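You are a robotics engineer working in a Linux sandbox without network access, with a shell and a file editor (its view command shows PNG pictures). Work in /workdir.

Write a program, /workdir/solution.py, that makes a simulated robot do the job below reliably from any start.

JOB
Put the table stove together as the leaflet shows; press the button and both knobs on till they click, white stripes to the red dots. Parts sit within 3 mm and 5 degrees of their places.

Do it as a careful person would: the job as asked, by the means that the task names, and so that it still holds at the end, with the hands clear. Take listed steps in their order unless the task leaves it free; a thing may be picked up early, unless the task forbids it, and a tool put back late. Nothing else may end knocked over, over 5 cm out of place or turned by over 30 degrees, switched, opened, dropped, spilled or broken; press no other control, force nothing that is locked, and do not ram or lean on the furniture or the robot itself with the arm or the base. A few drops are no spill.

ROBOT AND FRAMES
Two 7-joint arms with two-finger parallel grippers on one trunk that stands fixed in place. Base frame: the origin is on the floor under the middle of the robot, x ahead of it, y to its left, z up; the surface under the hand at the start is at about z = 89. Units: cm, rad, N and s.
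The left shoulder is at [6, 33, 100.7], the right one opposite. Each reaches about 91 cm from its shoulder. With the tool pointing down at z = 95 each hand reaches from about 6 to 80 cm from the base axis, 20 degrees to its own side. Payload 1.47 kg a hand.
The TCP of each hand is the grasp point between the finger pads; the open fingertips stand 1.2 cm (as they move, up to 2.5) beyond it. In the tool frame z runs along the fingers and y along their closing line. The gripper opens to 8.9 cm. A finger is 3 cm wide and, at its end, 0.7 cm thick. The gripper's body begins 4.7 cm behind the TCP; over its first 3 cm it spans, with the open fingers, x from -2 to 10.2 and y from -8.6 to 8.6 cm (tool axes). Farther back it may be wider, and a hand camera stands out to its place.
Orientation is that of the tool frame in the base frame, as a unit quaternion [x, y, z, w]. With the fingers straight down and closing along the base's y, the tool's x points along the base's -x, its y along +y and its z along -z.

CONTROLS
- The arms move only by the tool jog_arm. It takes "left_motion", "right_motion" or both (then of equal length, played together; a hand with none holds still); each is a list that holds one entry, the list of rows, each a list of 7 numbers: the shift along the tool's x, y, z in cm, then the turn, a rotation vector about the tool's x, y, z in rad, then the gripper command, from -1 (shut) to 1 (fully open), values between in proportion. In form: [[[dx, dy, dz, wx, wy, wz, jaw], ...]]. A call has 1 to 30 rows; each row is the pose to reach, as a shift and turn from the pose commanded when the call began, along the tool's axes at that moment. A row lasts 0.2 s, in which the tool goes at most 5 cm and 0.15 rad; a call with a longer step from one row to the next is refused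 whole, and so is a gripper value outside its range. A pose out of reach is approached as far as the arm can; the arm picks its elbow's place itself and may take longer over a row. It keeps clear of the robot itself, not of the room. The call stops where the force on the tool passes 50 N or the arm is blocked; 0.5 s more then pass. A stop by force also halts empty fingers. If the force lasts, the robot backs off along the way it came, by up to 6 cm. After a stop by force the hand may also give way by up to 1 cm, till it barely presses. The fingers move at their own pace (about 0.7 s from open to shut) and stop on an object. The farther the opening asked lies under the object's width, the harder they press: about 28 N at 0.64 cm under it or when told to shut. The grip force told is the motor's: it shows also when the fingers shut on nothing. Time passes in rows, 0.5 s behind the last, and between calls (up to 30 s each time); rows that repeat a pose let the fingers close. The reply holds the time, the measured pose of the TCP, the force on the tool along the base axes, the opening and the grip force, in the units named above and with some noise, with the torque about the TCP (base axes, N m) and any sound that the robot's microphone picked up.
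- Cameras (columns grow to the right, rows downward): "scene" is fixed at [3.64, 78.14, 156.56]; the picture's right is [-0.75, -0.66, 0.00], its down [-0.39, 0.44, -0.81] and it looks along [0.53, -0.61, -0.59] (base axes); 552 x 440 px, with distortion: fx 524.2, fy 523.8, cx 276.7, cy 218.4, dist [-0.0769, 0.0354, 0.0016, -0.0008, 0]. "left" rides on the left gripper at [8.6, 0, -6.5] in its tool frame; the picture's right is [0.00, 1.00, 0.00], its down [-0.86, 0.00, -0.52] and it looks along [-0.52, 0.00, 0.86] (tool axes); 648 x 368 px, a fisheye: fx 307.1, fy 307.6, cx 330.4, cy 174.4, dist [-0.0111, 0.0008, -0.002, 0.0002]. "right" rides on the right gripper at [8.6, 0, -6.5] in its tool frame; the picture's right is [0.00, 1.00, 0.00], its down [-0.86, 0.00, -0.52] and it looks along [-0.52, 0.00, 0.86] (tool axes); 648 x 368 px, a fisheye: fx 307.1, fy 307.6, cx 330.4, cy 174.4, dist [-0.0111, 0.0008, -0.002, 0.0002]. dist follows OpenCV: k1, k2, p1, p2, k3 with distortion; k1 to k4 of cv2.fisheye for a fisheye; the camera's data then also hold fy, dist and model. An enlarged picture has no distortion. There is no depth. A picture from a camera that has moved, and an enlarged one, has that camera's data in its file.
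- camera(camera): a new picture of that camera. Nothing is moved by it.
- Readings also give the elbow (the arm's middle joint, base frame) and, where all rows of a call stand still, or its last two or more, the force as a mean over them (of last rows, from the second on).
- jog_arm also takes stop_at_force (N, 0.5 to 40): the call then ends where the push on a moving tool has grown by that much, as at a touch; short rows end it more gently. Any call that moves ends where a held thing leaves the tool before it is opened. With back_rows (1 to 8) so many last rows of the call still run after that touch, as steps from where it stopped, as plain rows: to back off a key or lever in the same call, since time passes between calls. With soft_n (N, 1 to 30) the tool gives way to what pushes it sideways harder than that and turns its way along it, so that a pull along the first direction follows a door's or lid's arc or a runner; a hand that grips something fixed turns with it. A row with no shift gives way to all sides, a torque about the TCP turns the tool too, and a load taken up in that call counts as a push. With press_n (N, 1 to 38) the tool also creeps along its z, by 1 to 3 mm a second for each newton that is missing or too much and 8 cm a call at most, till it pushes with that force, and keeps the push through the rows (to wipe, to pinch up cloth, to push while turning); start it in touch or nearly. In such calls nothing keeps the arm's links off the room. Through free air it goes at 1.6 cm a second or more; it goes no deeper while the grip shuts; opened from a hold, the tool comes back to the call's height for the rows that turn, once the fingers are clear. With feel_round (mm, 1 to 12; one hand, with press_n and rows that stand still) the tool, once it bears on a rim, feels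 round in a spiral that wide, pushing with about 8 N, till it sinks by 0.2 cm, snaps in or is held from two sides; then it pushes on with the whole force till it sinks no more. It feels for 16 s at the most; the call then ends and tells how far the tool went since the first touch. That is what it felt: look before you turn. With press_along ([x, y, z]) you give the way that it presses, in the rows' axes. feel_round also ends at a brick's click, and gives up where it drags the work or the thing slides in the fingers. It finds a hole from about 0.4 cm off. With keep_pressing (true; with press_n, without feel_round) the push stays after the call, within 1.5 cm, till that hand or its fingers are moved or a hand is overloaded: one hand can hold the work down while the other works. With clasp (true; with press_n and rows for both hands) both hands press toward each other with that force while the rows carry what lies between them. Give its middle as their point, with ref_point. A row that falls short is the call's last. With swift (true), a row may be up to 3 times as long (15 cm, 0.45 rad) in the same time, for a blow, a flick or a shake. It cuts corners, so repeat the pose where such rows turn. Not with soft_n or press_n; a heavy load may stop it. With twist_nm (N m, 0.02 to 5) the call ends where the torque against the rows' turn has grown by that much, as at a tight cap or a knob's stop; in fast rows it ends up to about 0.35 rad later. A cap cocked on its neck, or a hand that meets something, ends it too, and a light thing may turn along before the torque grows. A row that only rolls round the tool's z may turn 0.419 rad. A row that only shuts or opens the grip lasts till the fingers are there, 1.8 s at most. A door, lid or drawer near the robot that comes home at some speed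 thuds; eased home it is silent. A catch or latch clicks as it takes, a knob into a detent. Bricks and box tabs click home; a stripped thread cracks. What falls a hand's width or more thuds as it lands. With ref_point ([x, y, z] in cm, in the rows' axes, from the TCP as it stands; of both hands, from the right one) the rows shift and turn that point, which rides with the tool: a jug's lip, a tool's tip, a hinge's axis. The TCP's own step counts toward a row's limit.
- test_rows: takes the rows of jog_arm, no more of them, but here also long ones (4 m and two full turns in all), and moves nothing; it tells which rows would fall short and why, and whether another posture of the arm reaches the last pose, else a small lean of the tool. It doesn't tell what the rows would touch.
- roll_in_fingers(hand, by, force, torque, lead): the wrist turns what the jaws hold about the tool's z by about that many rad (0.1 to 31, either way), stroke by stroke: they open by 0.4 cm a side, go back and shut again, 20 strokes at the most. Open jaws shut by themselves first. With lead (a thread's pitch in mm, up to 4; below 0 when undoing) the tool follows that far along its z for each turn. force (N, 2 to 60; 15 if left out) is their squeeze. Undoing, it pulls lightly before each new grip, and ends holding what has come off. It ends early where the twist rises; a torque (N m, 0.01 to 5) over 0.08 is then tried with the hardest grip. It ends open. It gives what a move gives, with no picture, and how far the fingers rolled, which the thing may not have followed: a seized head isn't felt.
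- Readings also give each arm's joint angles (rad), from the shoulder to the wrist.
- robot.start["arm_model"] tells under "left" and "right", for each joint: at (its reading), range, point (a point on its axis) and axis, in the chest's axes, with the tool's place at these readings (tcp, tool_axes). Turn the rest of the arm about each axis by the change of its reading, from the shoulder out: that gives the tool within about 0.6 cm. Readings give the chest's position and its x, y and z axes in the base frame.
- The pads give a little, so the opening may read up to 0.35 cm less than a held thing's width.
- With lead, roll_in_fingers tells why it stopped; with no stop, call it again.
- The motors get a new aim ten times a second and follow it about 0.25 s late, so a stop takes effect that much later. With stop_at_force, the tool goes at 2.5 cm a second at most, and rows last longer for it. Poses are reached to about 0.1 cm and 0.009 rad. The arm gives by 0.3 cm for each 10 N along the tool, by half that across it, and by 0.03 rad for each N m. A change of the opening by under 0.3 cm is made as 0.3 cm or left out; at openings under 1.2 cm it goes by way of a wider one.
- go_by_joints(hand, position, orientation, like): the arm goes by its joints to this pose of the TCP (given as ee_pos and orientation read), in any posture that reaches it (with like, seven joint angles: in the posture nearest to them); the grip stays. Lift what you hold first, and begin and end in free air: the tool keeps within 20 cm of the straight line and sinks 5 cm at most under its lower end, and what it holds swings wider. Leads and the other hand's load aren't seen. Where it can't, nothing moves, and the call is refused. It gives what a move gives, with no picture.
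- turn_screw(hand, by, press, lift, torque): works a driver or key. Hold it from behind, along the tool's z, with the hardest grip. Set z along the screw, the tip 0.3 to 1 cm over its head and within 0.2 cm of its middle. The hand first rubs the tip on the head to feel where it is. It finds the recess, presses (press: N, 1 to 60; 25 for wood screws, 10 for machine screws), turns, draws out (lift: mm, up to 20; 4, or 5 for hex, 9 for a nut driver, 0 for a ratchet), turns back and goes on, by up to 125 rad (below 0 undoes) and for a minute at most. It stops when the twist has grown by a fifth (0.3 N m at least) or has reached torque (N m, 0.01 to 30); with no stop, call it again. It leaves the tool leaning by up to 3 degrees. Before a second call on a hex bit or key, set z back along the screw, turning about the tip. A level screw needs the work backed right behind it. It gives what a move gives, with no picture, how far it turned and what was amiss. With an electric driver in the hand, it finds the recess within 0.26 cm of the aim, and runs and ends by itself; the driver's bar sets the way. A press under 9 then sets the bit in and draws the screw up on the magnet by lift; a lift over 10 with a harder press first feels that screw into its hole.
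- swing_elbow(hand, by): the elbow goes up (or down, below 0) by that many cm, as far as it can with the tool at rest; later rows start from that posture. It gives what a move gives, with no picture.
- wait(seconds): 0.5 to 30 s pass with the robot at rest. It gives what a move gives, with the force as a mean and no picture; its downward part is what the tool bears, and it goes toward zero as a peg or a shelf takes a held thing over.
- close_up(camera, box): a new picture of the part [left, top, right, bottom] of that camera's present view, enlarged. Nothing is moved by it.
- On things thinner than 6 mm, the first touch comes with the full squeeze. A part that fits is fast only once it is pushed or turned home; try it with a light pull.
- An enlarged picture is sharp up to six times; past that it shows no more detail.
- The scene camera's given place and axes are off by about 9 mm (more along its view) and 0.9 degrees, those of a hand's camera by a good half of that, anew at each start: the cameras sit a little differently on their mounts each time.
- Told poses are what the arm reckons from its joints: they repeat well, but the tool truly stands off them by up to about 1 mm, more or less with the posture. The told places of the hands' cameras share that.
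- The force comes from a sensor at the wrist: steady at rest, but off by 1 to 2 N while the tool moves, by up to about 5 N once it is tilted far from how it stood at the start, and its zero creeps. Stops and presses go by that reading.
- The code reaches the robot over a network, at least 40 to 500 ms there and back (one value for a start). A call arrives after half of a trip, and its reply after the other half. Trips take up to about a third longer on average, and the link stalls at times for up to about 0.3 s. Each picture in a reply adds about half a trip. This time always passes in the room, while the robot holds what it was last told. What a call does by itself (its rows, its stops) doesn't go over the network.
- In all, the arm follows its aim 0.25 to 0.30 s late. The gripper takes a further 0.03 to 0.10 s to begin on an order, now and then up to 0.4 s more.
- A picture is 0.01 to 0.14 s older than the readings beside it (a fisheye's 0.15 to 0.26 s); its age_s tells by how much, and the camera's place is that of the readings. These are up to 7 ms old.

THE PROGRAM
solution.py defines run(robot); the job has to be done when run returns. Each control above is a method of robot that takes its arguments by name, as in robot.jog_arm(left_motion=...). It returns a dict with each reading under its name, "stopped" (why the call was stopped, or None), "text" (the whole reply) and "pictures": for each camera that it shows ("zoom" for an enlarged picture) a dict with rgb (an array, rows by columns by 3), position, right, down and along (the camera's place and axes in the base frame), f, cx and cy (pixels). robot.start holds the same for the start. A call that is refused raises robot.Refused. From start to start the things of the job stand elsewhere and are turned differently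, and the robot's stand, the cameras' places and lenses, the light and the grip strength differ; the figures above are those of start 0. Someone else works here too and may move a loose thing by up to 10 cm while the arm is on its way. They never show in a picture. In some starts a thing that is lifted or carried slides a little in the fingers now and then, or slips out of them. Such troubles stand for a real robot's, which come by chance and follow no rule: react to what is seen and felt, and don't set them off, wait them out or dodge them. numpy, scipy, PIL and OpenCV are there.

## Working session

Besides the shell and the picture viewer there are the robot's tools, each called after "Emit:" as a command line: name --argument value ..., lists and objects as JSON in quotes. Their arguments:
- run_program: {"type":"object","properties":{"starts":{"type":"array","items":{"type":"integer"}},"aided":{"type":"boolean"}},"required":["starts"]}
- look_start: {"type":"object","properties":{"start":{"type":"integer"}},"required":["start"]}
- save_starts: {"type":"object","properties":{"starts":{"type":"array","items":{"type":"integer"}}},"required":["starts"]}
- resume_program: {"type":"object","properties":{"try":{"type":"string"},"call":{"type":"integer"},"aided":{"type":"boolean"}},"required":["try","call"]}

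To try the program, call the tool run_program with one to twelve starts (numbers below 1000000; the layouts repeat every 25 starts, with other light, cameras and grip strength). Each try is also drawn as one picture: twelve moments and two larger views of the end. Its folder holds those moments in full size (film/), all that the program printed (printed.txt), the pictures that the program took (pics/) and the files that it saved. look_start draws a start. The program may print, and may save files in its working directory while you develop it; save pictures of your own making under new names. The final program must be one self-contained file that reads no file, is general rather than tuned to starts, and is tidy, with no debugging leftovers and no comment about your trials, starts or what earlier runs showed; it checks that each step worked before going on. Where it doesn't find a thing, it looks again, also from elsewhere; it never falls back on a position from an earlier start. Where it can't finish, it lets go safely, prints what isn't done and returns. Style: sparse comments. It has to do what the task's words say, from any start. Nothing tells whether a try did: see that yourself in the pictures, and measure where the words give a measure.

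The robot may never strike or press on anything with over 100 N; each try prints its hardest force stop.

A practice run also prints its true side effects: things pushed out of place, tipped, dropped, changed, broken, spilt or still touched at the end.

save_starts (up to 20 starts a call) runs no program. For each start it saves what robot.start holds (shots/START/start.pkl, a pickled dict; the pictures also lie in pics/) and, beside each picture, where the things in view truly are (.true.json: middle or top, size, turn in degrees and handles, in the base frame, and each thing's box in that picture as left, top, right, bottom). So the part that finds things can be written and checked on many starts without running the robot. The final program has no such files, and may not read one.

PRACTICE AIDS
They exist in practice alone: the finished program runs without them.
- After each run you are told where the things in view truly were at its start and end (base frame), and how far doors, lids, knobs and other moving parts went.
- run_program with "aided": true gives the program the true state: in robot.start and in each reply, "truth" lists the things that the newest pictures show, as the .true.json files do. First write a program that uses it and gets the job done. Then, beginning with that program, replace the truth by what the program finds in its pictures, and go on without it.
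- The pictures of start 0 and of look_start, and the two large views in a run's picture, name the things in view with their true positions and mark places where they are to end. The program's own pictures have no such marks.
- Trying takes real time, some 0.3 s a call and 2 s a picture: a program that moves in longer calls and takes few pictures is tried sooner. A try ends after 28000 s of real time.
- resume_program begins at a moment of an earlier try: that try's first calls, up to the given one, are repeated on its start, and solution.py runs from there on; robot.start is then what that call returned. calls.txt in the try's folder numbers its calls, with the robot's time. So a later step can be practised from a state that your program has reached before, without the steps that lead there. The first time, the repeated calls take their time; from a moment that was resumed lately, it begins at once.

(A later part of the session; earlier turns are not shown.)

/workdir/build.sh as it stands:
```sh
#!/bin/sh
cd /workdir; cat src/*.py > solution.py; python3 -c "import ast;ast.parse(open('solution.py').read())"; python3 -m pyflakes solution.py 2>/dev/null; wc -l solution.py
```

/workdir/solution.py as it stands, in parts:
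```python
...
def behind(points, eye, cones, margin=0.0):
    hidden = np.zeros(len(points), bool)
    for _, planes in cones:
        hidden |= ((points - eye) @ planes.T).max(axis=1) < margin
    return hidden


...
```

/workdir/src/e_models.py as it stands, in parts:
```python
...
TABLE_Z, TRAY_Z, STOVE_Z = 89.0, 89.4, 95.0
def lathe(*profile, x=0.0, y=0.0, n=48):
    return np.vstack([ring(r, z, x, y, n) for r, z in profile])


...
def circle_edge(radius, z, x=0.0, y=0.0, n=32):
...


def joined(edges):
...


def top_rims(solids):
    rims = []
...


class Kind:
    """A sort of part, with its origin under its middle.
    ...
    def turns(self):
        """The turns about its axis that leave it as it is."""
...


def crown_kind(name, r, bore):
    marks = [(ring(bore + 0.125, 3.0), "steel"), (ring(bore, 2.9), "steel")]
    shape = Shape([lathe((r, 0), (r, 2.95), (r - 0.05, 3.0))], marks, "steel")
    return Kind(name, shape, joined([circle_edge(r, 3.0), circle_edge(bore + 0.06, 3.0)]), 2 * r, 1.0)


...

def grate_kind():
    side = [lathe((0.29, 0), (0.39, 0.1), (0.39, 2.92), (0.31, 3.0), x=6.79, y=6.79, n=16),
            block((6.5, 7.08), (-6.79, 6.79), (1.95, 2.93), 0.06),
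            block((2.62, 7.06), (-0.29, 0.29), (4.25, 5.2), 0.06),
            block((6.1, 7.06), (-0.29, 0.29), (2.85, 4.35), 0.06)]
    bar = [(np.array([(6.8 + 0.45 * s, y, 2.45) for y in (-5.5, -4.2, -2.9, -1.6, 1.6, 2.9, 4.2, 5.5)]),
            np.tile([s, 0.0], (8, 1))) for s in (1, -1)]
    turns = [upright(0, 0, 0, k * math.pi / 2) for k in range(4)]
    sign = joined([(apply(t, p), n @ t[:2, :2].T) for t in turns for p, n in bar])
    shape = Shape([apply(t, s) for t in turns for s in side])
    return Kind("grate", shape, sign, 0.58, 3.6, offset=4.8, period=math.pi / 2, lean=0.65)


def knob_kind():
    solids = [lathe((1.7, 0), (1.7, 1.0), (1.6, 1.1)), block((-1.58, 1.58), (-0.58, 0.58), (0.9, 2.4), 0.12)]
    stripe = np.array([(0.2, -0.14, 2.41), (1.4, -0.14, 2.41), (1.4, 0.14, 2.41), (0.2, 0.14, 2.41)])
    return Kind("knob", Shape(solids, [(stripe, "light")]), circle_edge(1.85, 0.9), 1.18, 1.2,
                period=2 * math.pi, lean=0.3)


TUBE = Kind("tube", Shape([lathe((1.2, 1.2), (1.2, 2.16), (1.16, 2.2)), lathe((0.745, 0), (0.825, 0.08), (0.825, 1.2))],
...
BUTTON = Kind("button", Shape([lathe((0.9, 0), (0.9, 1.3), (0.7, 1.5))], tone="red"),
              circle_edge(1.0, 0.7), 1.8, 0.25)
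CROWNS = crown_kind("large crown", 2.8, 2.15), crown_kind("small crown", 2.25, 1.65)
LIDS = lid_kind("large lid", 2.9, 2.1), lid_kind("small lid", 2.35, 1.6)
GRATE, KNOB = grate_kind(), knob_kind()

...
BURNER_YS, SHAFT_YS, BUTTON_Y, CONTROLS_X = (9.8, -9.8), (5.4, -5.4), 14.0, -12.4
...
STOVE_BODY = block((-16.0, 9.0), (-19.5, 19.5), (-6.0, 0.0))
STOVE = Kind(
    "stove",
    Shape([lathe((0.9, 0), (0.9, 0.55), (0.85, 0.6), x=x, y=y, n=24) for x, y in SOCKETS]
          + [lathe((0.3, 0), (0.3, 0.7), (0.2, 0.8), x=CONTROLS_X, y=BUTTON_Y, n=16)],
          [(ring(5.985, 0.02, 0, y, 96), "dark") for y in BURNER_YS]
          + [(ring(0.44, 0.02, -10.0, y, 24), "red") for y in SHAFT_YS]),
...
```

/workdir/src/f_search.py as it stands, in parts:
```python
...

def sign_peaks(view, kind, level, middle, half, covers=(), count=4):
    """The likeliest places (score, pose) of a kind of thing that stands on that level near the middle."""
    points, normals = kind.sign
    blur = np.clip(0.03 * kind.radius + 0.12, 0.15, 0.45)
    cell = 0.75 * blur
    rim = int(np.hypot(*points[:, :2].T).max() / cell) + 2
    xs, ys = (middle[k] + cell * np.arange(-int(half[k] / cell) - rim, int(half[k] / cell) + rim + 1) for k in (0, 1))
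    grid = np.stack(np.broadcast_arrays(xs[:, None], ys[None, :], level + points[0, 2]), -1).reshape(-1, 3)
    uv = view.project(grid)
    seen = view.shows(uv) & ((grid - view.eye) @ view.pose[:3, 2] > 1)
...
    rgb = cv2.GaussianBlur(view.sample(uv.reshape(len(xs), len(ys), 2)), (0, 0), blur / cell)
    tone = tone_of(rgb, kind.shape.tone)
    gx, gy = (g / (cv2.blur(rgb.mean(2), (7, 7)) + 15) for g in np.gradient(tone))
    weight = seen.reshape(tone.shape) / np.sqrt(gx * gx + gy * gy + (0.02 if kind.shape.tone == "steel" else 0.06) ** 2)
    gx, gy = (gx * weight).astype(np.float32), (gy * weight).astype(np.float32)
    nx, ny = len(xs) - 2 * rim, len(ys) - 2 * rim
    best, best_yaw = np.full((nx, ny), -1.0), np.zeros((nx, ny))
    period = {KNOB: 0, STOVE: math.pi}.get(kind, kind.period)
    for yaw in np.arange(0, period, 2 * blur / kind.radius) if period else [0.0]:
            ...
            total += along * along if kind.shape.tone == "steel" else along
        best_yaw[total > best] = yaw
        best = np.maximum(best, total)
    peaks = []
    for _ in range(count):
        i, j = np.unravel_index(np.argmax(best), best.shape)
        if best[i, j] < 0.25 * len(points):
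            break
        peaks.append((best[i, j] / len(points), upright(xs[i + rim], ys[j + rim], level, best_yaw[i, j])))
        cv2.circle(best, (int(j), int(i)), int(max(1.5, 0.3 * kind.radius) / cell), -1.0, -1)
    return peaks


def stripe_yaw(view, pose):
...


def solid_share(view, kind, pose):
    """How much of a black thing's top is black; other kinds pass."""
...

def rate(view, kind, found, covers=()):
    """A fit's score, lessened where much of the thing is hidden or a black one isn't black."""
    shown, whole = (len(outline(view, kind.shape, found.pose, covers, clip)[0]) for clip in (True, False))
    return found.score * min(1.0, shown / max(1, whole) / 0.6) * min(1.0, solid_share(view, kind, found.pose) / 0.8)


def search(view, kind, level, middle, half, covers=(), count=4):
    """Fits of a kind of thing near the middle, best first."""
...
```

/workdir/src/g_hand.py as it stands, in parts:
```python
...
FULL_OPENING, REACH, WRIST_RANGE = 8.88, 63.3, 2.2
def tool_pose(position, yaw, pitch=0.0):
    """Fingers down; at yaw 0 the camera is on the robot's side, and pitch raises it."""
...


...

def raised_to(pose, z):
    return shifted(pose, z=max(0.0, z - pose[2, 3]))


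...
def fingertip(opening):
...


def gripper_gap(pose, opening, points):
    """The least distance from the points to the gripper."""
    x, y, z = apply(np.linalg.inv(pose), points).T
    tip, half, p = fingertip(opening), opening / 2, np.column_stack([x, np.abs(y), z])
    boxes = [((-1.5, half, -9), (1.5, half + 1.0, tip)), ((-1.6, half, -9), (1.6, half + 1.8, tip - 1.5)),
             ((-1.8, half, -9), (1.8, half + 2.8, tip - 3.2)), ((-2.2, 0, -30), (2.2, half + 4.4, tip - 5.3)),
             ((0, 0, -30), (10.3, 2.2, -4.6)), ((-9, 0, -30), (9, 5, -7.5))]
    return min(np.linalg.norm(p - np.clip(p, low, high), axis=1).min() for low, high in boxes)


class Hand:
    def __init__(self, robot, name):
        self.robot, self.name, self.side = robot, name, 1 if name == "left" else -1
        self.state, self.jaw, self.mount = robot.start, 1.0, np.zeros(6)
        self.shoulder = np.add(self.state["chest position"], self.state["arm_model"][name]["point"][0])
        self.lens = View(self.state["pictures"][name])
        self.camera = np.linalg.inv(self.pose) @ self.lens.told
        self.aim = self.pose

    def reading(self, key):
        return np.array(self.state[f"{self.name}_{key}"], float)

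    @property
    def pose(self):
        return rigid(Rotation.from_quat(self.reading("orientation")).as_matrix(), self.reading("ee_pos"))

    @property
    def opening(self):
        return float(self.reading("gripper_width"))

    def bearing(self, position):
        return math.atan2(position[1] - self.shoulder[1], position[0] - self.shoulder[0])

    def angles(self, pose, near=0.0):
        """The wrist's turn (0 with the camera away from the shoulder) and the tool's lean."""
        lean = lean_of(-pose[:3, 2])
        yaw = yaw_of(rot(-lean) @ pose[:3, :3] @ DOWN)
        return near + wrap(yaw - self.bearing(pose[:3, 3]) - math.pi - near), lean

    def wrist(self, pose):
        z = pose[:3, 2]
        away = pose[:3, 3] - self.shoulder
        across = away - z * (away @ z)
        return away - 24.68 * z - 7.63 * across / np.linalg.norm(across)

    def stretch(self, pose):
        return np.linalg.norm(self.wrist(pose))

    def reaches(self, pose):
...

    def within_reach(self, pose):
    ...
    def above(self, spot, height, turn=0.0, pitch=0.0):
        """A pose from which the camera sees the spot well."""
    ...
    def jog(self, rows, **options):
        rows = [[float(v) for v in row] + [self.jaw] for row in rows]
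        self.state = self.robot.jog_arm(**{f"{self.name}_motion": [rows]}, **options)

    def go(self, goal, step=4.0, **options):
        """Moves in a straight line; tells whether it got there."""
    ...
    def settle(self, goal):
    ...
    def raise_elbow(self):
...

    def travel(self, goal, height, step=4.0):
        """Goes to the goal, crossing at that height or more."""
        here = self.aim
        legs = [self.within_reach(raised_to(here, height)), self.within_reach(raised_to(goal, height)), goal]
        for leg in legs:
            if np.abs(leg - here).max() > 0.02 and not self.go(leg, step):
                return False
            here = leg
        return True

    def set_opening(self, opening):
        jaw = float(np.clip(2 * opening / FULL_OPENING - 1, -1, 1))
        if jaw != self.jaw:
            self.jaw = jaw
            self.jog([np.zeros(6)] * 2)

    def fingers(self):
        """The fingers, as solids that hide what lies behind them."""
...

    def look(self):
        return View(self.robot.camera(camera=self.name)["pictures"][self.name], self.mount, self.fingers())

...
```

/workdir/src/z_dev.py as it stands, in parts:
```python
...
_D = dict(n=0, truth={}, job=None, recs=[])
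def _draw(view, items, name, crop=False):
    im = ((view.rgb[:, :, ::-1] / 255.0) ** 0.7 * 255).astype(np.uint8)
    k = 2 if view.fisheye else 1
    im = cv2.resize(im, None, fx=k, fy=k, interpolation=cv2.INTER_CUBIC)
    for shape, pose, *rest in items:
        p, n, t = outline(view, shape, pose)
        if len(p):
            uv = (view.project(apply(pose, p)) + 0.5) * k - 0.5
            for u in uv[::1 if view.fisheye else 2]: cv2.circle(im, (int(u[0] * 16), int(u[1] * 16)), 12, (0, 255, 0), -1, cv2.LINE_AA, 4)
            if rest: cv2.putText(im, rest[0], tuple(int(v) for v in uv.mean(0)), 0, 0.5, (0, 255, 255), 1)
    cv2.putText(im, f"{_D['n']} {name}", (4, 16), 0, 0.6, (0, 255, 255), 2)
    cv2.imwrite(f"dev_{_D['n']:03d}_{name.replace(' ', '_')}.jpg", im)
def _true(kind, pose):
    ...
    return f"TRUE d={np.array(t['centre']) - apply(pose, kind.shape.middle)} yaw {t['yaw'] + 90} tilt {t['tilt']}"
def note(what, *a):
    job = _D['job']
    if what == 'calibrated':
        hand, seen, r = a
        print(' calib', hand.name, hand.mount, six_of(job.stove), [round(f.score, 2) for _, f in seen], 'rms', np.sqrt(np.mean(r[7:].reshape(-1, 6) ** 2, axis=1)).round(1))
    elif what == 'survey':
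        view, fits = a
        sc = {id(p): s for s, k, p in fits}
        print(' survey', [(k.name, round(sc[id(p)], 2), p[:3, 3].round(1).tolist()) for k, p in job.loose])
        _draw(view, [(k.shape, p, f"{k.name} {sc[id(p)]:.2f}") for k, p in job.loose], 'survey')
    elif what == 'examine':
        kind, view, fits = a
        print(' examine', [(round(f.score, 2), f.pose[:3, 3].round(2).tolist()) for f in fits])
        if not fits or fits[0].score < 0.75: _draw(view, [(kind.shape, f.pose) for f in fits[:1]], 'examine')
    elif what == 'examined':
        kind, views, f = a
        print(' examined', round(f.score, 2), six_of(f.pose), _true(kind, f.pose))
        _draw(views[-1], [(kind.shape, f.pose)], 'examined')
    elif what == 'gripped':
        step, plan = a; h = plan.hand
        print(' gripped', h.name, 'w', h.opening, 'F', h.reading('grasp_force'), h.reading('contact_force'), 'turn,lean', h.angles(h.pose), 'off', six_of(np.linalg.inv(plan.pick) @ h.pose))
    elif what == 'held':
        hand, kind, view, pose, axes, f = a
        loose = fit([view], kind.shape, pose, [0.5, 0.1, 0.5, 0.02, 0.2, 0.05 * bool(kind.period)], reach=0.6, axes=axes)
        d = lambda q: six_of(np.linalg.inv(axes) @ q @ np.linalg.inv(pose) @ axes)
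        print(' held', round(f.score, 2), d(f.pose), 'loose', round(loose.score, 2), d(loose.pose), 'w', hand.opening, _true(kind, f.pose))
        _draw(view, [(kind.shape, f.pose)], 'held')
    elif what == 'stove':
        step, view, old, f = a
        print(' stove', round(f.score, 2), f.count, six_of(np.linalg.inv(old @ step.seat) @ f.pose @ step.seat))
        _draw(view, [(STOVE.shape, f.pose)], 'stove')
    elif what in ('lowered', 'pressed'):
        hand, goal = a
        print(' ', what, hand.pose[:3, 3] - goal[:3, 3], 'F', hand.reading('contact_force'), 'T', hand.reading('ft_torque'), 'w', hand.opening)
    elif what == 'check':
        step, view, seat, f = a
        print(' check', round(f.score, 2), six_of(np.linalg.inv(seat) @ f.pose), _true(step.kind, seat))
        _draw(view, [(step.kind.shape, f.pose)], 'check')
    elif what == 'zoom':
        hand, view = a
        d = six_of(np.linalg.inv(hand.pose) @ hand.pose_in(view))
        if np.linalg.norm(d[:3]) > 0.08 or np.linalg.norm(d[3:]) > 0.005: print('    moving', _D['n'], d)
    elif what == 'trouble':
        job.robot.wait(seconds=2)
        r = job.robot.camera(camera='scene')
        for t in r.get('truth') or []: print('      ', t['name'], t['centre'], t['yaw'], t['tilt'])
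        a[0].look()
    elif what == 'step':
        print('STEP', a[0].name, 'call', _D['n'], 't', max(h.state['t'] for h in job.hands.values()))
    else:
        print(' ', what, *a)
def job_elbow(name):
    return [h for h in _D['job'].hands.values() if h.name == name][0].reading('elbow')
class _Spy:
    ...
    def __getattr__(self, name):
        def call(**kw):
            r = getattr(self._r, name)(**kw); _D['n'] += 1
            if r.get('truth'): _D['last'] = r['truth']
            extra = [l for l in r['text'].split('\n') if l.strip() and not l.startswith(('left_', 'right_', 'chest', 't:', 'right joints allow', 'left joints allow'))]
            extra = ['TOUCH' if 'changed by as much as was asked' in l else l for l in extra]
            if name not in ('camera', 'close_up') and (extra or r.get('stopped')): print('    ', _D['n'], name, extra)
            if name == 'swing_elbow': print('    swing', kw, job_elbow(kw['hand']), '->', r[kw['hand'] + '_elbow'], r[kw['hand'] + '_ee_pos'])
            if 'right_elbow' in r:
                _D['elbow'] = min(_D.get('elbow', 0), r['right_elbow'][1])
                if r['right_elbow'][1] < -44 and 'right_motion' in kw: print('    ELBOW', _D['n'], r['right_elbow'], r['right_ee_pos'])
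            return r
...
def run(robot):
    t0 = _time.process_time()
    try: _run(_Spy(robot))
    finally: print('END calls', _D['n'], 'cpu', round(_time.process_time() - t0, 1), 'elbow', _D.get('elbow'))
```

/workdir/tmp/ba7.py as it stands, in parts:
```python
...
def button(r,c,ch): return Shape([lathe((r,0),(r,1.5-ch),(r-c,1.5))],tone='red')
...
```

```bash
cd /workdir; cat > src/a_head.py <<'E'
"""Puts the table stove together: tubes, crowns, lids, grates, knobs, button. Units: cm, rad, N."""
import copy
import math

import cv2
import numpy as np
from scipy.optimize import least_squares
from scipy.spatial import ConvexHull
from scipy.spatial.transform import Rotation
E
cat > src/b_geom.py <<'E'


def rigid(turn=np.eye(3), shift=(0, 0, 0)):
    pose = np.eye(4)
    pose[:3, :3], pose[:3, 3] = turn, shift
    return pose


def rot(vector):
    return Rotation.from_rotvec(vector).as_matrix()


def twist(six):
    return rigid(rot(six[3:]), six[:3])


def six_of(pose):
    return np.concatenate([pose[:3, 3], Rotation.from_matrix(pose[:3, :3]).as_rotvec()])


def inv(pose):
    return rigid(pose[:3, :3].T, -pose[:3, 3] @ pose[:3, :3])


def apply(pose, points):
    return np.asarray(points, float) @ pose[:3, :3].T + pose[:3, 3]


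def upright(x, y, z, yaw=0.0):
    return rigid(rot([0, 0, yaw]), (x, y, z))


def shifted(pose, x=0.0, y=0.0, z=0.0):
    return rigid(shift=(x, y, z)) @ pose


def raised_to(pose, z):
    return shifted(pose, z=max(0.0, z - pose[2, 3]))


def yaw_of(pose):
    return math.atan2(pose[1, 0] - pose[0, 1], pose[0, 0] + pose[1, 1])


def tilt_of(pose):
    return math.acos(np.clip(pose[2, 2], -1, 1))


def level(pose):
    return upright(*pose[:3, 3], yaw_of(pose))


def apart(a, b):
    return float(np.hypot(*(a[:2, 3] - b[:2, 3])))


def angle_between(a, b):
    return float(np.linalg.norm(six_of(inv(a) @ b)[3:]))


def wrap(angle):
    return (angle + math.pi) % (2 * math.pi) - math.pi


def ring(radius, z, x=0.0, y=0.0, n=48):
    a = np.arange(n) * 2 * math.pi / n
    return np.column_stack([x + radius * np.cos(a), y + radius * np.sin(a), np.full(n, z)])


def along_loop(loop, step):
    closed = np.vstack([loop, loop[:1]])
    run = np.concatenate([[0], np.cumsum(np.linalg.norm(np.diff(closed, axis=0), axis=1))])
    n = max(8, int(run[-1] / step))
    at = (np.arange(n) + 0.5) * run[-1] / n
    i = np.searchsorted(run, at, side="right") - 1
    way = (closed[i + 1] - closed[i]) / (run[i + 1] - run[i])[:, None]
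    return closed[i] + way * (at - run[i])[:, None], way


def cone_of(solid, eye):
    """A convex solid's rim as seen from the eye, and the planes through both (normals outward)."""
    rays = solid - eye
    mean = (rays / np.linalg.norm(rays, axis=1)[:, None]).mean(0)
    mean /= np.linalg.norm(mean)
    a = np.cross(mean, np.eye(3)[np.argmin(np.abs(mean))])
    a /= np.linalg.norm(a)
    flat = rays @ np.column_stack([a, np.cross(mean, a)]) / np.maximum(rays @ mean, 1e-3)[:, None]
    rim = cv2.convexHull((flat * 1000).astype(np.float32), returnPoints=False).ravel()
    planes = np.cross(rays[rim], np.roll(rays[rim], -1, axis=0))
    planes /= np.maximum(np.linalg.norm(planes, axis=1), 1e-12)[:, None]
    return solid[rim], planes * -np.sign(planes @ mean)[:, None]
E
cat > src/c_vision.py <<'E'


# ---------------------------------------------------------------- pictures


class View:
    """A picture, with its camera's told place corrected by the error of its mount."""

    def __init__(self, pic, mount=np.zeros(6)):
        self.rgb = np.ascontiguousarray(pic["rgb"])
        self.told = rigid(np.column_stack([pic["right"], pic["down"], pic["along"]]), pic["position"])
        self.pose = self.told @ twist(mount)
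        self.eye = self.pose[:3, 3]
        self.focal = np.array([pic["f"], pic.get("fy", pic["f"])], float)
        self.middle = np.array([pic["cx"], pic["cy"]], float) - 0.5
        self.fisheye = pic.get("model") == "fisheye"
        self.dist = np.array(pic.get("dist", np.zeros(4)), float)
        self.size = np.array(self.rgb.shape[1::-1])
        self.smooth = cv2.GaussianBlur(self.rgb.astype(np.float32), (0, 0), 0.8 if self.fisheye else 1.2)
        self.covers = []

    def covered(self, solids):
        """The same view, knowing of more convex solids that hide what lies behind them."""
        view = copy.copy(self)
        view.covers = list(self.covers)
        for solid in solids:
            faces = ConvexHull(solid).equations
            view.covers.append((cone_of(solid, self.eye)[1], faces[faces[:, :3] @ self.eye + faces[:, 3] > 0]))
        return view

    def hides(self, points, black=False):
        """Which points lie behind a cover; black ones are lost in front of one as well."""
        hidden = np.zeros(len(points), bool)
        for cone, faces in self.covers:
            in_front = np.any(points @ faces[:, :3].T + faces[:, 3] > 0, axis=1)
            hidden |= (((points - self.eye) @ cone.T).max(axis=1) < 0.15) & (black | ~in_front)
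        return hidden

    def scale_at(self, point):
        return self.focal[0] / np.linalg.norm(self.eye - point)

    def project(self, points, pose=None):
        c = apply(inv(self.pose if pose is None else pose), np.atleast_2d(points))
        if self.fisheye:
            r = np.maximum(np.hypot(c[:, 0], c[:, 1]), 1e-9)
            a = np.arctan2(r, c[:, 2])
            flat = c[:, :2] * (a * np.polyval([*self.dist[3::-1], 1], a * a) / r)[:, None]
        else:
            flat = c[:, :2] / np.maximum(c[:, 2:], 1e-3)
        return flat * self.focal + self.middle

    def shows(self, uv):
        ok = np.all((uv >= 2) & (uv <= self.size - 3), axis=1)
        if self.fisheye:
            ok &= np.hypot(*(uv - self.middle).T) < 1.03 * self.focal[0]
        return ok

    def sample(self, uv):
        uv = uv.astype(np.float32)
        return cv2.remap(self.smooth, uv[..., 0], uv[..., 1], cv2.INTER_LINEAR, borderMode=cv2.BORDER_REPLICATE)
E
cat > src/d_fit.py <<'E'


class Shape:
    """Convex solids, whose outline is sought, marks on faces that look up, and creases that show from near."""

    def __init__(self, solids, marks=(), creases=(), tone="black"):
        self.solids, self.marks, self.creases, self.tone = list(solids), list(marks), list(creases), tone
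        self.points = np.vstack(self.solids + [m for m, _ in self.marks])
        self.middle = (self.points.min(0) + self.points.max(0)) / 2
        self.radius = np.linalg.norm(self.points - self.middle, axis=1).max()

    def placed(self, pose):
        return [apply(pose, s) for s in self.solids]


def outline(view, shape, pose):
    """The shape's edges that the view should show (points in the shape's axes, outward normals in the
    picture, tones), and what share of all its edges they are."""
    eye, scale = apply(inv(pose), view.eye), view.scale_at(apply(pose, shape.middle))
    cones = [cone_of(s, eye) for s in shape.solids]
    loops = [(rim, shape.tone, cones[:k] + cones[k + 1:]) for k, (rim, _) in enumerate(cones)]
    marks = shape.marks + [(crease, "any") for crease in shape.creases if scale > 35]
    loops += [(mark, tone, ()) for mark, tone in marks if eye[2] > mark[0, 2]]
    points, ways, centres, tones = [], [], [], []
    for loop, tone, rest in loops:
        p, way = along_loop(loop, max(4 / scale, shape.radius / 150))
        keep = np.ones(len(p), bool)
        for _, planes in rest:
            keep &= ((p - eye) @ planes.T).max(axis=1) > 0.02
        points.append(p[keep])
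        ways.append(way[keep])
        centres.append(np.tile(loop.mean(0), (keep.sum(), 1)))
        tones += [tone] * keep.sum()
    points, ways, centres, tones = np.vstack(points), np.vstack(ways), np.vstack(centres), np.array(tones)
    uv = view.project(apply(pose, points))
    t = view.project(apply(pose, points + 0.01 * ways)) - uv
    normals = np.column_stack([t[:, 1], -t[:, 0]]) / np.maximum(np.hypot(*t.T), 1e-9)[:, None]
    normals *= np.sign(np.sum(normals * (uv - view.project(apply(pose, centres))), axis=1))[:, None]
    keep = view.shows(uv) & ~view.hides(apply(pose, points), tones == "black")
    return points[keep], normals[keep], tones[keep], keep.mean()


def tone_of(rgb, tone):
    """A measure that rises from a thing of that tone to its surroundings."""
    r, g, b = rgb[..., 0], rgb[..., 1], rgb[..., 2]
    if tone == "brass":
        return 1.5 * b - 0.9 * r - 0.6 * g
    if tone == "red":
        return g + 0.5 * b - 1.5 * r
    return (r + g + b) * (-1 / 3 if tone == "white" else 1 / 3)


def find_edges(view, uv, normals, tones, reach):
    """The likeliest edge across each point, within reach: its offset in pixels and its clearness."""
    rgb = view.sample(uv[:, None, :] + normals[:, None, :] * np.arange(-reach - 2, reach + 3)[None, :, None])
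    slope = np.zeros((len(uv), 2 * reach + 3))
    for tone in set(tones):
        measure = tone_of(rgb[tones == tone], tone)
        rise = measure[:, 2:] - measure[:, :-2]
        slope[tones == tone] = np.abs(rise) if tone == "any" else rise
    slope /= rgb.mean(axis=(1, 2))[:, None] + 15
    inner = slope[:, 1:-1]
    peaks = np.where((inner >= slope[:, :-2]) & (inner > slope[:, 2:]), np.maximum(inner, 0), 0)
    offsets = np.arange(-reach, reach + 1)
    best = np.argmax(np.sqrt(np.minimum(peaks, 0.4)) * np.exp(-0.5 * (offsets / reach) ** 2), axis=1)
    rows = np.arange(len(uv))
    a, b, c = slope[rows, best], slope[rows, best + 1], slope[rows, best + 2]
    fine = np.clip(0.5 * (a - c) / np.minimum(a - 2 * b + c, -1e-9), -0.5, 0.5)
    return offsets[best] + fine, np.clip((peaks[rows, best] - 0.025) / 0.06, 0, 1)


class Fit:
    """score: the share of the edges in view that were found in place; shown: the share in view."""

    def __init__(self, pose, score=0.0, shown=0.0, cov=None):
        self.pose, self.score, self.shown, self.cov = pose, score, shown, cov


def best_of(fits):
    return max(fits, key=lambda f: f.score, default=Fit(None))


def fit(views, shape, pose, spread, reach=0.5, axes=None):
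    """Moves the shape onto its edges in the views.

    spread: how far it may be off along and about the axes (its own if none are given); 0 holds it.
    """
    axes = pose if axes is None else axes
    local, spread, six = inv(axes) @ pose, np.array(spread, float), np.zeros(6)
    free = np.flatnonzero(spread)
    slack = 0.01 if len(views) == 1 else 0.035

    def place(x):
        return axes @ twist(x) @ local

    def gaps(x):
        return np.concatenate([np.sum(view.project(apply(place(x), points)) * normals, 1) - target
                               for view, points, normals, target in edges])

    for share in (1.0, 0.6, 0.35, 0.2, 0.1, 0.0):
        now, edges, weight, width, shown = place(six), [], [], [], 0.0
        for view in views:
            points, normals, tones, part = outline(view, shape, now)
            shown = max(shown, part)
            if len(points):
                scale = view.scale_at(apply(now, shape.middle))
                px = int(np.clip(max(share * reach, 2 * slack) * scale, 3, 60))
                uv = view.project(apply(now, points))
                offset, clear = find_edges(view, uv, normals, tones, px)
                edges.append((view, points, normals, np.sum(uv * normals, 1) + offset))
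                weight += list(clear)
                width += [max(0.7, 0.2 * px, slack * scale)] * len(uv)
        if len(weight) < 12:
            return Fit(pose)
        weight, width, gap = np.array(weight), np.array(width), gaps(six)
        jac = np.column_stack([(gaps(six + 1e-4 * np.eye(6)[k]) - gap) / 1e-4 for k in free])
        move, prior = np.zeros(len(free)), 1 / spread[free] ** 2
        for k in range(8):
            r = (gap + jac @ move) / (width * (3.0 if k < 2 and share > 0.3 else 1.0))
            w = weight / (1 + r * r) ** (1 if k < 4 else 2) / (3 * width) ** 2
            info = jac.T @ (jac * w[:, None]) + np.diag(prior)
            move = -np.linalg.solve(info, jac.T @ (w * gap) + prior * six[free])
        six[free] += move
    score = np.mean(np.minimum(2 * weight, 1) * (np.abs(gap + jac @ move) < 2.1 * width))
    return Fit(place(six), float(score), shown, np.linalg.inv(info))
E
python3 - <<'E'
p='/workdir/src/e_models.py'; s=open(p).read()
a=s.index('def crown_kind'); b=s.index('def grate_kind')
s=s[:a]+'''def tube_kind():
    solids = [lathe((1.2, 1.2), (1.2, 2.16), (1.16, 2.2)), lathe((0.745, 0), (0.825, 0.08), (0.825, 1.2))]
    return Kind("tube", Shape(solids, creases=[ring(0.75, 2.2)], tone="brass"), circle_edge(1.3, 1.5), 2.4, 1.3)


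def crown_kind(name, r, bore):
    marks = [(ring(bore + 0.125, 3.0), "any"), (ring(bore, 2.9), "any")]
    shape = Shape([lathe((r, 0), (r, 2.95), (r - 0.05, 3.0))], marks, [ring(r - 0.03, 2.98)], "any")
    return Kind(name, shape, joined([circle_edge(r, 3.0), circle_edge(bore + 0.06, 3.0)]), 2 * r, 1.0)


def lid_kind(name, r, spigot):
    solids = [lathe((r, 0.6), (r, 1.3), (r - 0.3, 1.5)), lathe((spigot - 0.12, 0), (spigot, 0.12), (spigot, 0.6))]
    return Kind(name, Shape(solids, creases=[ring(r - 0.3, 1.5), ring(r, 1.3)]), circle_edge(r + 0.1, 1.0), 2 * r, 0.3)


'''+s[b:]
a=s.index('TUBE = Kind'); b=s.index('CROWNS =')
s=s[:a]+'''def button_kind():
    shape = Shape([lathe((0.9, 0), (0.9, 1.3), (0.7, 1.5))], creases=[ring(0.7, 1.5)], tone="red")
    return Kind("button", shape, circle_edge(1.0, 0.7), 1.8, 0.25)


'''+s[b:]
s=s.replace('GRATE, KNOB = grate_kind(), knob_kind()','TUBE, GRATE, KNOB, BUTTON = tube_kind(), grate_kind(), knob_kind(), button_kind()')
s=s.replace('(stripe, "light")','(stripe, "white")').replace('96), "dark")','96), "black")')
open(p,'w').write(s)
p='/workdir/src/f_search.py'; s=open(p).read()
s=s.replace('middle, half, covers=(), count=4):\n    """The likeliest places (score, pose)','middle, half, count):\n    """The likeliest poses')
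s=s.replace('''    seen = view.shows(uv) & ((grid - view.eye) @ view.pose[:3, 2] > 1)
    seen &= ~behind(grid, view.eye, [cone_of(s, view.eye) for s in view.covers + list(covers)])
''','''    seen = view.shows(uv) & ~view.hides(grid)
''').replace('"steel"','"any"')
s=s.replace('peaks.append((best[i, j] / len(points), upright(xs[i + rim], ys[j + rim], level, best_yaw[i, j])))','peaks.append(upright(xs[i + rim], ys[j + rim], level, best_yaw[i, j]))')
s=s.replace('level','z').replace('that z near','that level near')
a=s.index('def rate(')
s=s[:a]+'''def search(view, kind, z, middle, half, count=4):
    """Fits of a kind of thing that stands at that height near the middle, best first."""
    fits = []
    for pose in sign_peaks(view, kind, z, middle, half, count):
        if kind is KNOB:
            pose = pose @ upright(0, 0, 0, stripe_yaw(view, pose))
        if kind is STOVE and pose[0, 0] < 0:
            pose = pose @ upright(0, 0, 0, math.pi)
        spread = [0.6, 0.6, 0.2, 0, 0, 0.1 * bool(kind.period)]
        if kind in (GRATE, STOVE):
            spread[2:5] = 0.4, 0.02, 0.02
        found = fit([view], kind.shape, pose, spread, reach=0.6)
        found.score *= min(1.0, found.shown / (0.3 if kind is STOVE else 0.6))
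        found.score *= min(1.0, solid_share(view, kind, found.pose) / 0.8)
        fits.append(found)
    return sorted(fits, key=lambda f: -f.score)
'''
open(p,'w').write(s)

p='/workdir/src/g_hand.py'; s=open(p).read()
for name in ('shifted','raised_to','apart'):
    a=s.index(f'def {name}('); b=s.index('\n\n\n',a)+3; s=s[:a]+s[b:]
s=s.replace('np.linalg.inv(','inv(')
a=s.index('    def look(self)')
s=s[:a]+'''    @property
    def eye(self):
        return self.pose @ self.camera @ twist(self.mount)

    def view_of(self, pic):
        view = View(pic, self.mount)
        self.camera = inv(self.pose) @ view.told
        return view.covered(self.fingers())

    def look(self):
        return self.view_of(self.robot.camera(camera=self.name)["pictures"][self.name])

    def zoom(self, spot, radius):
        half = self.lens.focal[0] * math.atan2(radius, np.linalg.norm(spot - self.eye[:3, 3]))
        half = int(np.clip(half, 54, self.lens.size[1] / 2))
        u, v = np.clip(self.lens.project(spot, self.eye)[0], half, self.lens.size - half).astype(int).tolist()
        reply = self.robot.close_up(camera=self.name, box=[u - half, v - half, u + half, v + half])
        return self.view_of(reply["pictures"]["zoom"])
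'''
s=s.replace('''        self.lens = View(self.state["pictures"][name])
        self.camera = inv(self.pose) @ self.lens.told
        self.aim = self.pose
''','''        self.camera, self.aim, self.heard = np.eye(4), self.pose, ""
        self.lens = self.view_of(self.state["pictures"][name])
''')
s=s.replace('''[rows]}, **options)
''','''[rows]}, **options)
        self.heard += " ".join(line for line in self.state["text"].splitlines() if line.startswith("heard"))
''')
a=s.index('    def travel('); b=s.index('    def set_opening')
s=s[:a]+'''    def press(self, force, rows=8, **options):
        """Pushes straight down with that force."""
        self.jog([np.zeros(6)] * rows, press_n=force, press_along=(-self.aim[2, :3]).tolist(), **options)
        self.aim = self.pose

    def travel(self, goal, height, step=4.0):
        """Goes to the goal, crossing at that height or more unless it is right above or below."""
        legs = [goal]
        if apart(self.aim, goal) > 1.0 or angle_between(self.aim, goal) > 0.2:
            legs = [self.within_reach(raised_to(pose, height)) for pose in (self.aim, goal)] + legs
        for leg in legs:
            if np.abs(leg - self.aim).max() > 0.1 and not self.go(leg, step):
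                return False
        return True

'''+s[b:]
open(p,'w').write(s)
E
cat > src/h_job.py <<'E'


# ---------------------------------------------------------------- the job


class Trouble(Exception):
    pass


class Step:
    """A part's place in the stove's axes, how high over it the part enters, and whether it clicks on."""

    def __init__(self, kind, side, place, entry, clicks=False):
        self.kind, self.side, self.seat, self.entry, self.clicks = kind, side, upright(*place), entry, clicks
        self.name = f"{kind.name} on the {'left' if place[1] > 0 else 'right'}"


def leaflet_steps():
    burners = list(zip((1, -1), BURNER_YS, CROWNS, LIDS))
    return ([Step(TUBE, side, (0, y, 0), 1.2) for side, y, _, _ in burners]
            + [Step(crown, side, (0, y, 0), 1.2) for side, y, crown, _ in burners]
            + [Step(lid, side, (0, y, 2.4), 0.6) for side, y, _, lid in burners]
            + [Step(GRATE, side, (0, y, 0), 0.6) for side, y, _, _ in burners]
            + [Step(KNOB, side, (CONTROLS_X, y, 0), 0.8, clicks=True) for side, y in zip((1, -1), SHAFT_YS)]
            + [Step(BUTTON, -1, (CONTROLS_X, BUTTON_Y, 0), 0.8, clicks=True)])


def grips(kind, pitch):
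    """Poses of the tool in the part's axes; a leaning hand takes it near the pads' low corner."""
    slide = min(0.6, 2 * pitch)
    edge = (-kind.offset, 0, kind.tip + (1.5 - slide) * math.tan(pitch))
    grip = tool_pose(edge, math.pi, pitch) @ rigid(shift=(slide, 0, -fingertip(kind.width)))
    return [grip, upright(0, 0, 0, math.pi) @ grip] if kind is KNOB else [grip]


class Plan:
    """Which hand takes a part, how, where the part lies, and which way round it goes on its seat."""

    def __init__(self, hand, kind, grip, part, turn):
        self.hand, self.kind, self.grip, self.part, self.turn = hand, kind, grip, part, turn
        self.held = None

    @property
    def pick(self):
        return self.part @ self.grip

    @property
    def carried(self):
        return self.hand.eye @ self.held

    def tool_for(self, pose):
        return pose @ inv(self.carried) @ self.hand.pose


class Job:
    # Where to look for parts: a spot in the stove's axes and the wrist's turn, both as for the left hand.
    LOOKOUTS = (-5, 27.5, -1.5), (-21, 12, 0.0), (-4, 36, 1.5), (-2, 7, -1.2)
    # Views of the stove that calibrate a hand's camera: spot, height, wrist's turn, pitch.
    CALIBRATION = ((-5, 6, 15, -1.8, 0.0), (-5, 8, 9, -0.7, 0.35), (-3, 9, 7, 0.0, 0.2),
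                   (-7, 5, 13, 0.5, -0.1), (-4, 7, 12, 1.8, 0.15))

    def __init__(self, robot):
        self.robot = robot
        self.hands = {hand.side: hand for hand in (Hand(robot, "left"), Hand(robot, "right"))}
        self.todo, self.done = leaflet_steps(), []
        self.stove, self.loose, self.bumps = upright(60, 0, STOVE_Z), [], []
        self.busy = self.hands[1]

    # -- the room

    @property
    def top(self):
        return self.stove[2, 3]

    @property
    def free_height(self):
        return self.top + GRATE.height + 4.5

    def carry_height(self):
        return self.top + 1.2 + max([1.2] + [s.seat[2, 3] + s.kind.height for s in self.done])

    def seat(self, step):
        return self.stove @ step.seat

    def body(self):
        return [apply(self.stove, STOVE_BODY)]

    def mounted(self):
        return [solid for step in self.done for solid in step.kind.shape.placed(self.seat(step))]

    def obstacles(self, beside):
        """Points on the upper rims of all that stands around, but for what is at that pose."""
        things = [(step.kind, self.seat(step)) for step in self.done] + self.loose
        return np.vstack([apply(self.stove, top_rims([STOVE_BODY]))] + self.bumps
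                         + [apply(pose, kind.rims) for kind, pose in things if apart(pose, beside) > 1.5])

    def move(self, hand, goal, height=None, step=4.0):
        if not hand.travel(goal, self.free_height if height is None else height, step):
            raise Trouble(f"the {hand.name} hand stopped short: {hand.state['stopped'] or 'out of reach'}")
        if goal[2, 3] > self.free_height + 1 and hand.jaw > -1:
            hand.raise_elbow()

    def rest(self, hand):
        return tool_pose((46, self.stove[1, 3] + 40 * hand.side, self.top + 17), hand.side * 2.6)

    def use(self, hand, where):
        """Clears the other hand out of the way of work at that pose."""
        other, self.busy = self.hands[-hand.side], hand
        rest, back = self.rest(other), tool_pose((27, 33 * other.side, self.top + 27), other.side * 2.6)
        if apart(other.aim, back) > 3:
            if apart(other.aim, rest) > 3:
                self.move(other, rest)
            if apart(where, rest) < 25:
                if apart(hand.aim, rest) < 32:
                    self.move(hand, self.rest(hand))
                self.move(other, back)
        return hand

    # -- the stove and the cameras

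    def find_stove(self):
        def best_in(*views):
            return best_of([f for view in views for f in search(view, STOVE, STOVE_Z, (60, 0), (25, 32), 3)
                            if f.shown > 0.5])

        found = best_in(*(hand.lens for hand in self.hands.values()))
        for side, y, turn in ((1, 12, -1.5), (-1, -8, 1.5), (1, 5, 0), (-1, -5, 0)):
            if found.score < 0.8:
                hand = self.use(self.hands[side], self.stove)
                self.move(hand, hand.above((55, y, STOVE_Z), 20, turn))
                found = best_of([found, best_in(hand.look())])
        if found.score < 0.65:
            raise Trouble("the stove was not found")
        self.stove = upright(*found.pose[:2, 3], STOVE_Z, yaw_of(found.pose))

    def calibrate(self, hand):
        """Finds how the camera sits on the hand, and where the stove is, from several views of it."""
        seen = []
        for x, y, height, turn, pitch in self.CALIBRATION:
            spot = apply(self.stove, (x, hand.side * y, 0))
            self.move(self.use(hand, self.stove), hand.above(spot, height, hand.side * turn, pitch))
            view = hand.zoom(spot, 12)
            found = best_of([fit([view], STOVE.shape, f.pose, [1, 1, 1, 0.05, 0.05, 0.05], reach=0.4)
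                             for f in search(view, STOVE, self.top, self.stove[:2, 3], (3, 3), 2)])
            if found.score > 0.7:
                seen.append((view, found))
        if len(seen) < 3:
            raise Trouble(f"the {hand.name} camera does not see the stove well")

        def misfit(x):
            stove = self.stove @ upright(*x[6:])
            gaps = [x[:6] / [1, 1, 1, 0.02, 0.02, 0.02], [(stove[2, 3] - STOVE_Z) / 0.05]]
            for view, found in seen:
                lever = np.eye(6)
                lever[:3, 3:] = np.cross(np.eye(3), apply(inv(found.pose), view.eye))
                cov = found.cov + lever @ np.diag([0.03 ** 2] * 3 + [0.001 ** 2] * 3) @ lever.T
                gap = six_of(inv(found.pose) @ view.pose @ inv(view.told @ twist(x[:6])) @ stove)
                gaps.append(np.linalg.solve(np.linalg.cholesky(cov), gap))
            return np.concatenate(gaps)

        x = least_squares(misfit, np.zeros(10), loss="soft_l1", f_scale=2.0).x
        note("calibrated", hand, seen, misfit(x), x)
        hand.mount, self.stove = x[:6], self.stove @ upright(*x[6:])

    def sight_stove(self, step, plan):
        """Takes the stove's place anew, as this hand's camera sees it from over the seat."""
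        seat = self.seat(step)
        covers = self.mounted() + step.kind.shape.placed(plan.carried)
        view = plan.hand.zoom(seat[:3, 3], 12).covered(covers)
        found = fit([view], STOVE.shape, self.stove, [0.15, 0.15, 0.05, 0.002, 0.002, 0.005], 0.4, seat)
        note("stove", step, view, self.stove, found)
        if found.score > 0.7:
            self.stove = level(found.pose @ step.seat) @ inv(step.seat)
            return True
        found = best_of(search(plan.hand.look().covered(covers), STOVE, self.top, self.stove[:2, 3], (11, 11), 3))
        if found.score < 0.7:
            raise Trouble("the stove is not where it was")
        self.stove = upright(*found.pose[:2, 3], self.top, yaw_of(found.pose))
        return False

    # -- finding and taking a part

    def survey(self, side, lookout):
        """Looks over a stretch of the table and lists the loose parts there, likeliest first."""
        x, y, turn = lookout
        spot = self.stove @ upright(x, side * y, TRAY_Z - STOVE_Z)
        hand = self.use(self.hands[side], spot)
        self.move(hand, hand.above(spot[:3, 3], 23 if y > 10 else 27, side * turn))
        view, fits = hand.look(), []
        for kind in dict.fromkeys(step.kind for step in self.todo):
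            found = search(view.covered(self.body()), kind, spot[2, 3] - 0.1, spot[:2, 3] + (5, 0), (30, 25))
            found = [f for f in found if not over_stove(inv(self.stove) @ f.pose)]
            if y < 19:
                found += [f for f in search(view, kind, self.top, apply(self.stove, (-3.5, 0, 0)), (14, 20), 6)
                          if all(apart(f.pose, self.seat(step)) > 2 for step in self.done)]
            fits += [(f.score, kind, f.pose) for f in found if f.score > 0.45]
        self.loose = []
        for _, kind, pose in sorted(fits, key=lambda f: -f[0]):
            if all(apart(pose, p) > 0.6 * (kind.radius + k.radius) or (k is GRATE) != (kind is GRATE)
                   for k, p in self.loose):
                self.loose.append((kind, pose))
        note("survey", view, fits)

    def best_turn(self, hand, kind, pose, grip, height):
        """The best way round to hold the part at that pose: its cost and the turn."""
        around, best = self.obstacles(pose), (math.inf, None)
        for turn in kind.turns():
            tool = pose @ turn @ grip
            if hand.reaches(tool) and hand.reaches(raised_to(tool, height)):
                gap = gripper_gap(tool, kind.width + 1.4, around)
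                cost = 0.15 * abs(hand.angles(tool)[0]) + max(0.0, 1.3 - gap) ** 2 * 3 + 5 * (gap < 0.15)
                if apart(hand.aim, tool) < 6:
                    cost += 0.3 * angle_between(hand.aim, tool)
                best = min(best, (cost, turn), key=lambda b: b[0])
        return best

    def plan(self, step, pose, hands):
        kind, best = step.kind, (math.inf, None)
        for hand in hands:
            for pitch in np.arange(0, kind.lean + 0.01, 0.05):
                own = 3 * pitch + 0.3 * (hand is not self.busy) + 1.5 * (apart(pose, self.rest(self.hands[-hand.side])) < 25)
                for grip in grips(kind, pitch) if own < best[0] else ():
                    height = max(self.free_height, self.carry_height() + grip[2, 3])
                    (cost, turn), (more, seat_turn) = (self.best_turn(hand, kind, at, grip, height)
                                                       for at in (pose, self.seat(step)))
                    if own + cost + more < best[0]:
                        best = own + cost + more, Plan(hand, kind, grip, pose @ turn, seat_turn)
        return best[1]

    def examine(self, step, pose):
        """Looks closely at a part, from above it and from where it will be taken. Gives a plan or None."""
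        kind, views = step.kind, []
        plan = self.plan(step, pose, self.hands.values())
        for near in (False, True):
            if plan is None:
                return None
            hand = self.use(plan.hand, pose)
            if near:
                hand.set_opening(kind.width + 1.4)
                self.move(hand, shifted(plan.pick, z=kind.height - kind.tip + 2.5), plan.pick[2, 3] + 6)
            else:
                back = plan.pick[:2, 0] * -4.5
                goal = raised_to(shifted(plan.pick, *back, 6 + kind.radius), self.free_height)
                self.move(hand, hand.within_reach(goal))
            view = hand.zoom(apply(pose, kind.shape.middle), kind.radius + 2.0)
            views.append(view.covered([] if over_stove(inv(self.stove) @ pose) else self.body()))
            found = best_of(search(views[-1], kind, pose[2, 3], pose[:2, 3], (2, 2), 2))
            note("examine", kind, views[-1], found)
            if found.score < 0.45 or apart(found.pose, pose) > (0.6 if near else 3):
                return None
            if near:
                tilt = 0.03 if kind is GRATE else 0
                found = fit(views, kind.shape, found.pose, [0.3, 0.3, 0.3, tilt, tilt, 0.1 * bool(kind.period)], 0.25)
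                note("examined", kind, views, found)
            pose = found.pose
            plan = self.plan(step, pose, [hand])
        return plan

    def seek(self, step):
        for side in (step.side, -step.side):
            for lookout in self.LOOKOUTS:
                for attempt in range(3):
                    self.survey(side, lookout)
                    poses = [pose for kind, pose in self.loose if kind is step.kind]
                    if len(poses) <= attempt // 2:
                        break
                    plan = self.examine(step, poses[attempt // 2])
                    if plan:
                        return plan
                    self.clear(self.busy)
        raise Trouble("the part was not found")

    def take(self, plan):
        hand, kind = plan.hand, plan.kind
        self.move(hand, shifted(plan.pick, z=kind.height - kind.tip + 0.7))
        if not hand.go(plan.pick, 0.4, stop_at_force=5) and hand.pose[2, 3] > plan.pick[2, 3] + 0.2:
            self.bumps.append(apply(hand.pose, [(0, s * (hand.opening / 2 + 0.4), 1.5) for s in (1, -1)]))
            raise Trouble("the fingers met something")
        hand.set_opening(0)
        note("gripped", plan)
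        if not -0.5 < hand.opening - kind.width < 0.2:
            raise Trouble(f"the grip is {hand.opening:.1f} cm wide")
        plan.held = inv(hand.eye) @ plan.part

    def clear(self, hand):
        """Lifts the empty hand away and opens it."""
        hand.go(hand.within_reach(raised_to(hand.aim, self.free_height)))
        hand.set_opening(FULL_OPENING)

    # -- setting it in place

    def see_held(self, plan):
        """Finds how the part sits in the fingers now; tells how far it has moved there."""
        hand, kind = plan.hand, plan.kind
        if hand.opening < kind.width - 0.5:
            raise Trouble("the part slipped out")
        view = hand.zoom(apply(plan.carried, kind.shape.middle), kind.radius + 1.0)
        pose, yaw = plan.carried, 0.02 * bool(kind.period)
        axes = pose @ upright(-kind.offset, 0, kind.tip + 0.7)
        found = fit([view], kind.shape, pose, [0.1, 0.1, 0.03, 0.01, 0.02, yaw], 0.15, axes)
        found.score += 0.08
        note("tight", found)
        for slides in SLIDES:
            if found.score < 0.9:
                starts = [axes @ twist([x, 0, z, 0, pitch, 0]) for x, z, pitch in slides]
                found = best_of([found] + [fit([view], kind.shape, start @ inv(axes) @ pose,
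                                               [0.3, 0.1, 0.3, 0.01, 0.1, yaw], 0.35, start) for start in starts])
        note("held", hand, kind, view, pose, axes, found)
        if found.score < 0.4:
            raise Trouble("the part is not seen in the fingers")
        plan.held = inv(view.pose) @ found.pose

    def over_seat(self, step, plan, rise):
        return plan.tool_for(shifted(self.seat(step) @ plan.turn, z=rise))

    def carry(self, step, plan):
        hand = plan.hand
        height = self.carry_height() + hand.pose[2, 3] - plan.part[2, 3]
        self.move(hand, raised_to(hand.aim, height), step=2.5)
        self.see_held(plan)
        lifted = plan.tool_for(raised_to(level(plan.carried), self.carry_height()))
        goal = self.over_seat(step, plan, step.entry + 1.2)
        if lifted[0, 3] > goal[0, 3] + 3:
            self.move(hand, shifted(lifted, x=goal[0, 3] - lifted[0, 3]), height, 2.5)
        self.move(hand, goal, lifted[2, 3], 2.5)

    def align(self, step, plan):
        hand = plan.hand
        for _ in range(5):
            self.see_held(plan)
            steady = self.sight_stove(step, plan)
            goal = self.over_seat(step, plan, step.entry + 1.2)
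            if steady and apart(goal, hand.pose) < 0.4 and angle_between(goal, hand.pose) < 0.04:
                return
            self.move(hand, goal, self.free_height, 2.5)
        raise Trouble("the part does not keep still in the fingers")

    def height_of(self, step, plan):
        return plan.carried[2, 3] - self.seat(step)[2, 3]

    def lower(self, step, plan):
        hand = plan.hand
        entry, home = self.over_seat(step, plan, step.entry + 0.35), self.over_seat(step, plan, -0.15)
        hand.heard = ""
        hand.go(entry, 0.5)
        hand.settle(entry)
        hand.go(home, 0.15, stop_at_force=6)
        note("lowered", step, plan)
        if self.height_of(step, plan) > step.entry - 0.3 and hand.opening > step.kind.width - 0.5:
            hand.press(12, feel_round=3)
            note("felt", step, plan)
        if self.height_of(step, plan) > step.entry - 0.3 or hand.opening < step.kind.width - 0.5:
            raise Trouble("the part does not go in")
        for force in (15, 28, 36) if step.clicks else ():
            if not clicked(hand):
                hand.press(force)
                note("pressed", step, plan)

    def let_go(self, plan):
        hand, kind = plan.hand, plan.kind
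        hand.set_opening(kind.width + 1.4)
        hand.go(shifted(hand.aim, z=kind.height - kind.tip + 2.5), 1.0)

    def set_down(self, plan):
        """Takes a part that is still in the fingers back to where it lay."""
        hand = plan.hand
        height = self.carry_height() + plan.grip[2, 3] + 1
        hand.travel(shifted(plan.tool_for(plan.part), z=2), height, 2.5)
        hand.go(shifted(hand.aim, z=-2.6), 0.3, stop_at_force=4)

    def check(self, step, hand):
        seat, kind = self.seat(step), step.kind
        hand.set_opening(FULL_OPENING)
        view = hand.zoom(apply(seat, kind.shape.middle), kind.radius + 1.5)
        found = fit([view], kind.shape, seat, [0.1, 0.1, 0.1, 0.03, 0.03, 0.1 * bool(kind.period)], 0.3)
        note("check", step, view, seat, found)
        if step.clicks and not clicked(hand):
            print("NO CLICK")

    def do(self, step):
        self.bumps = []
        for _ in range(5):
            plan = None
            try:
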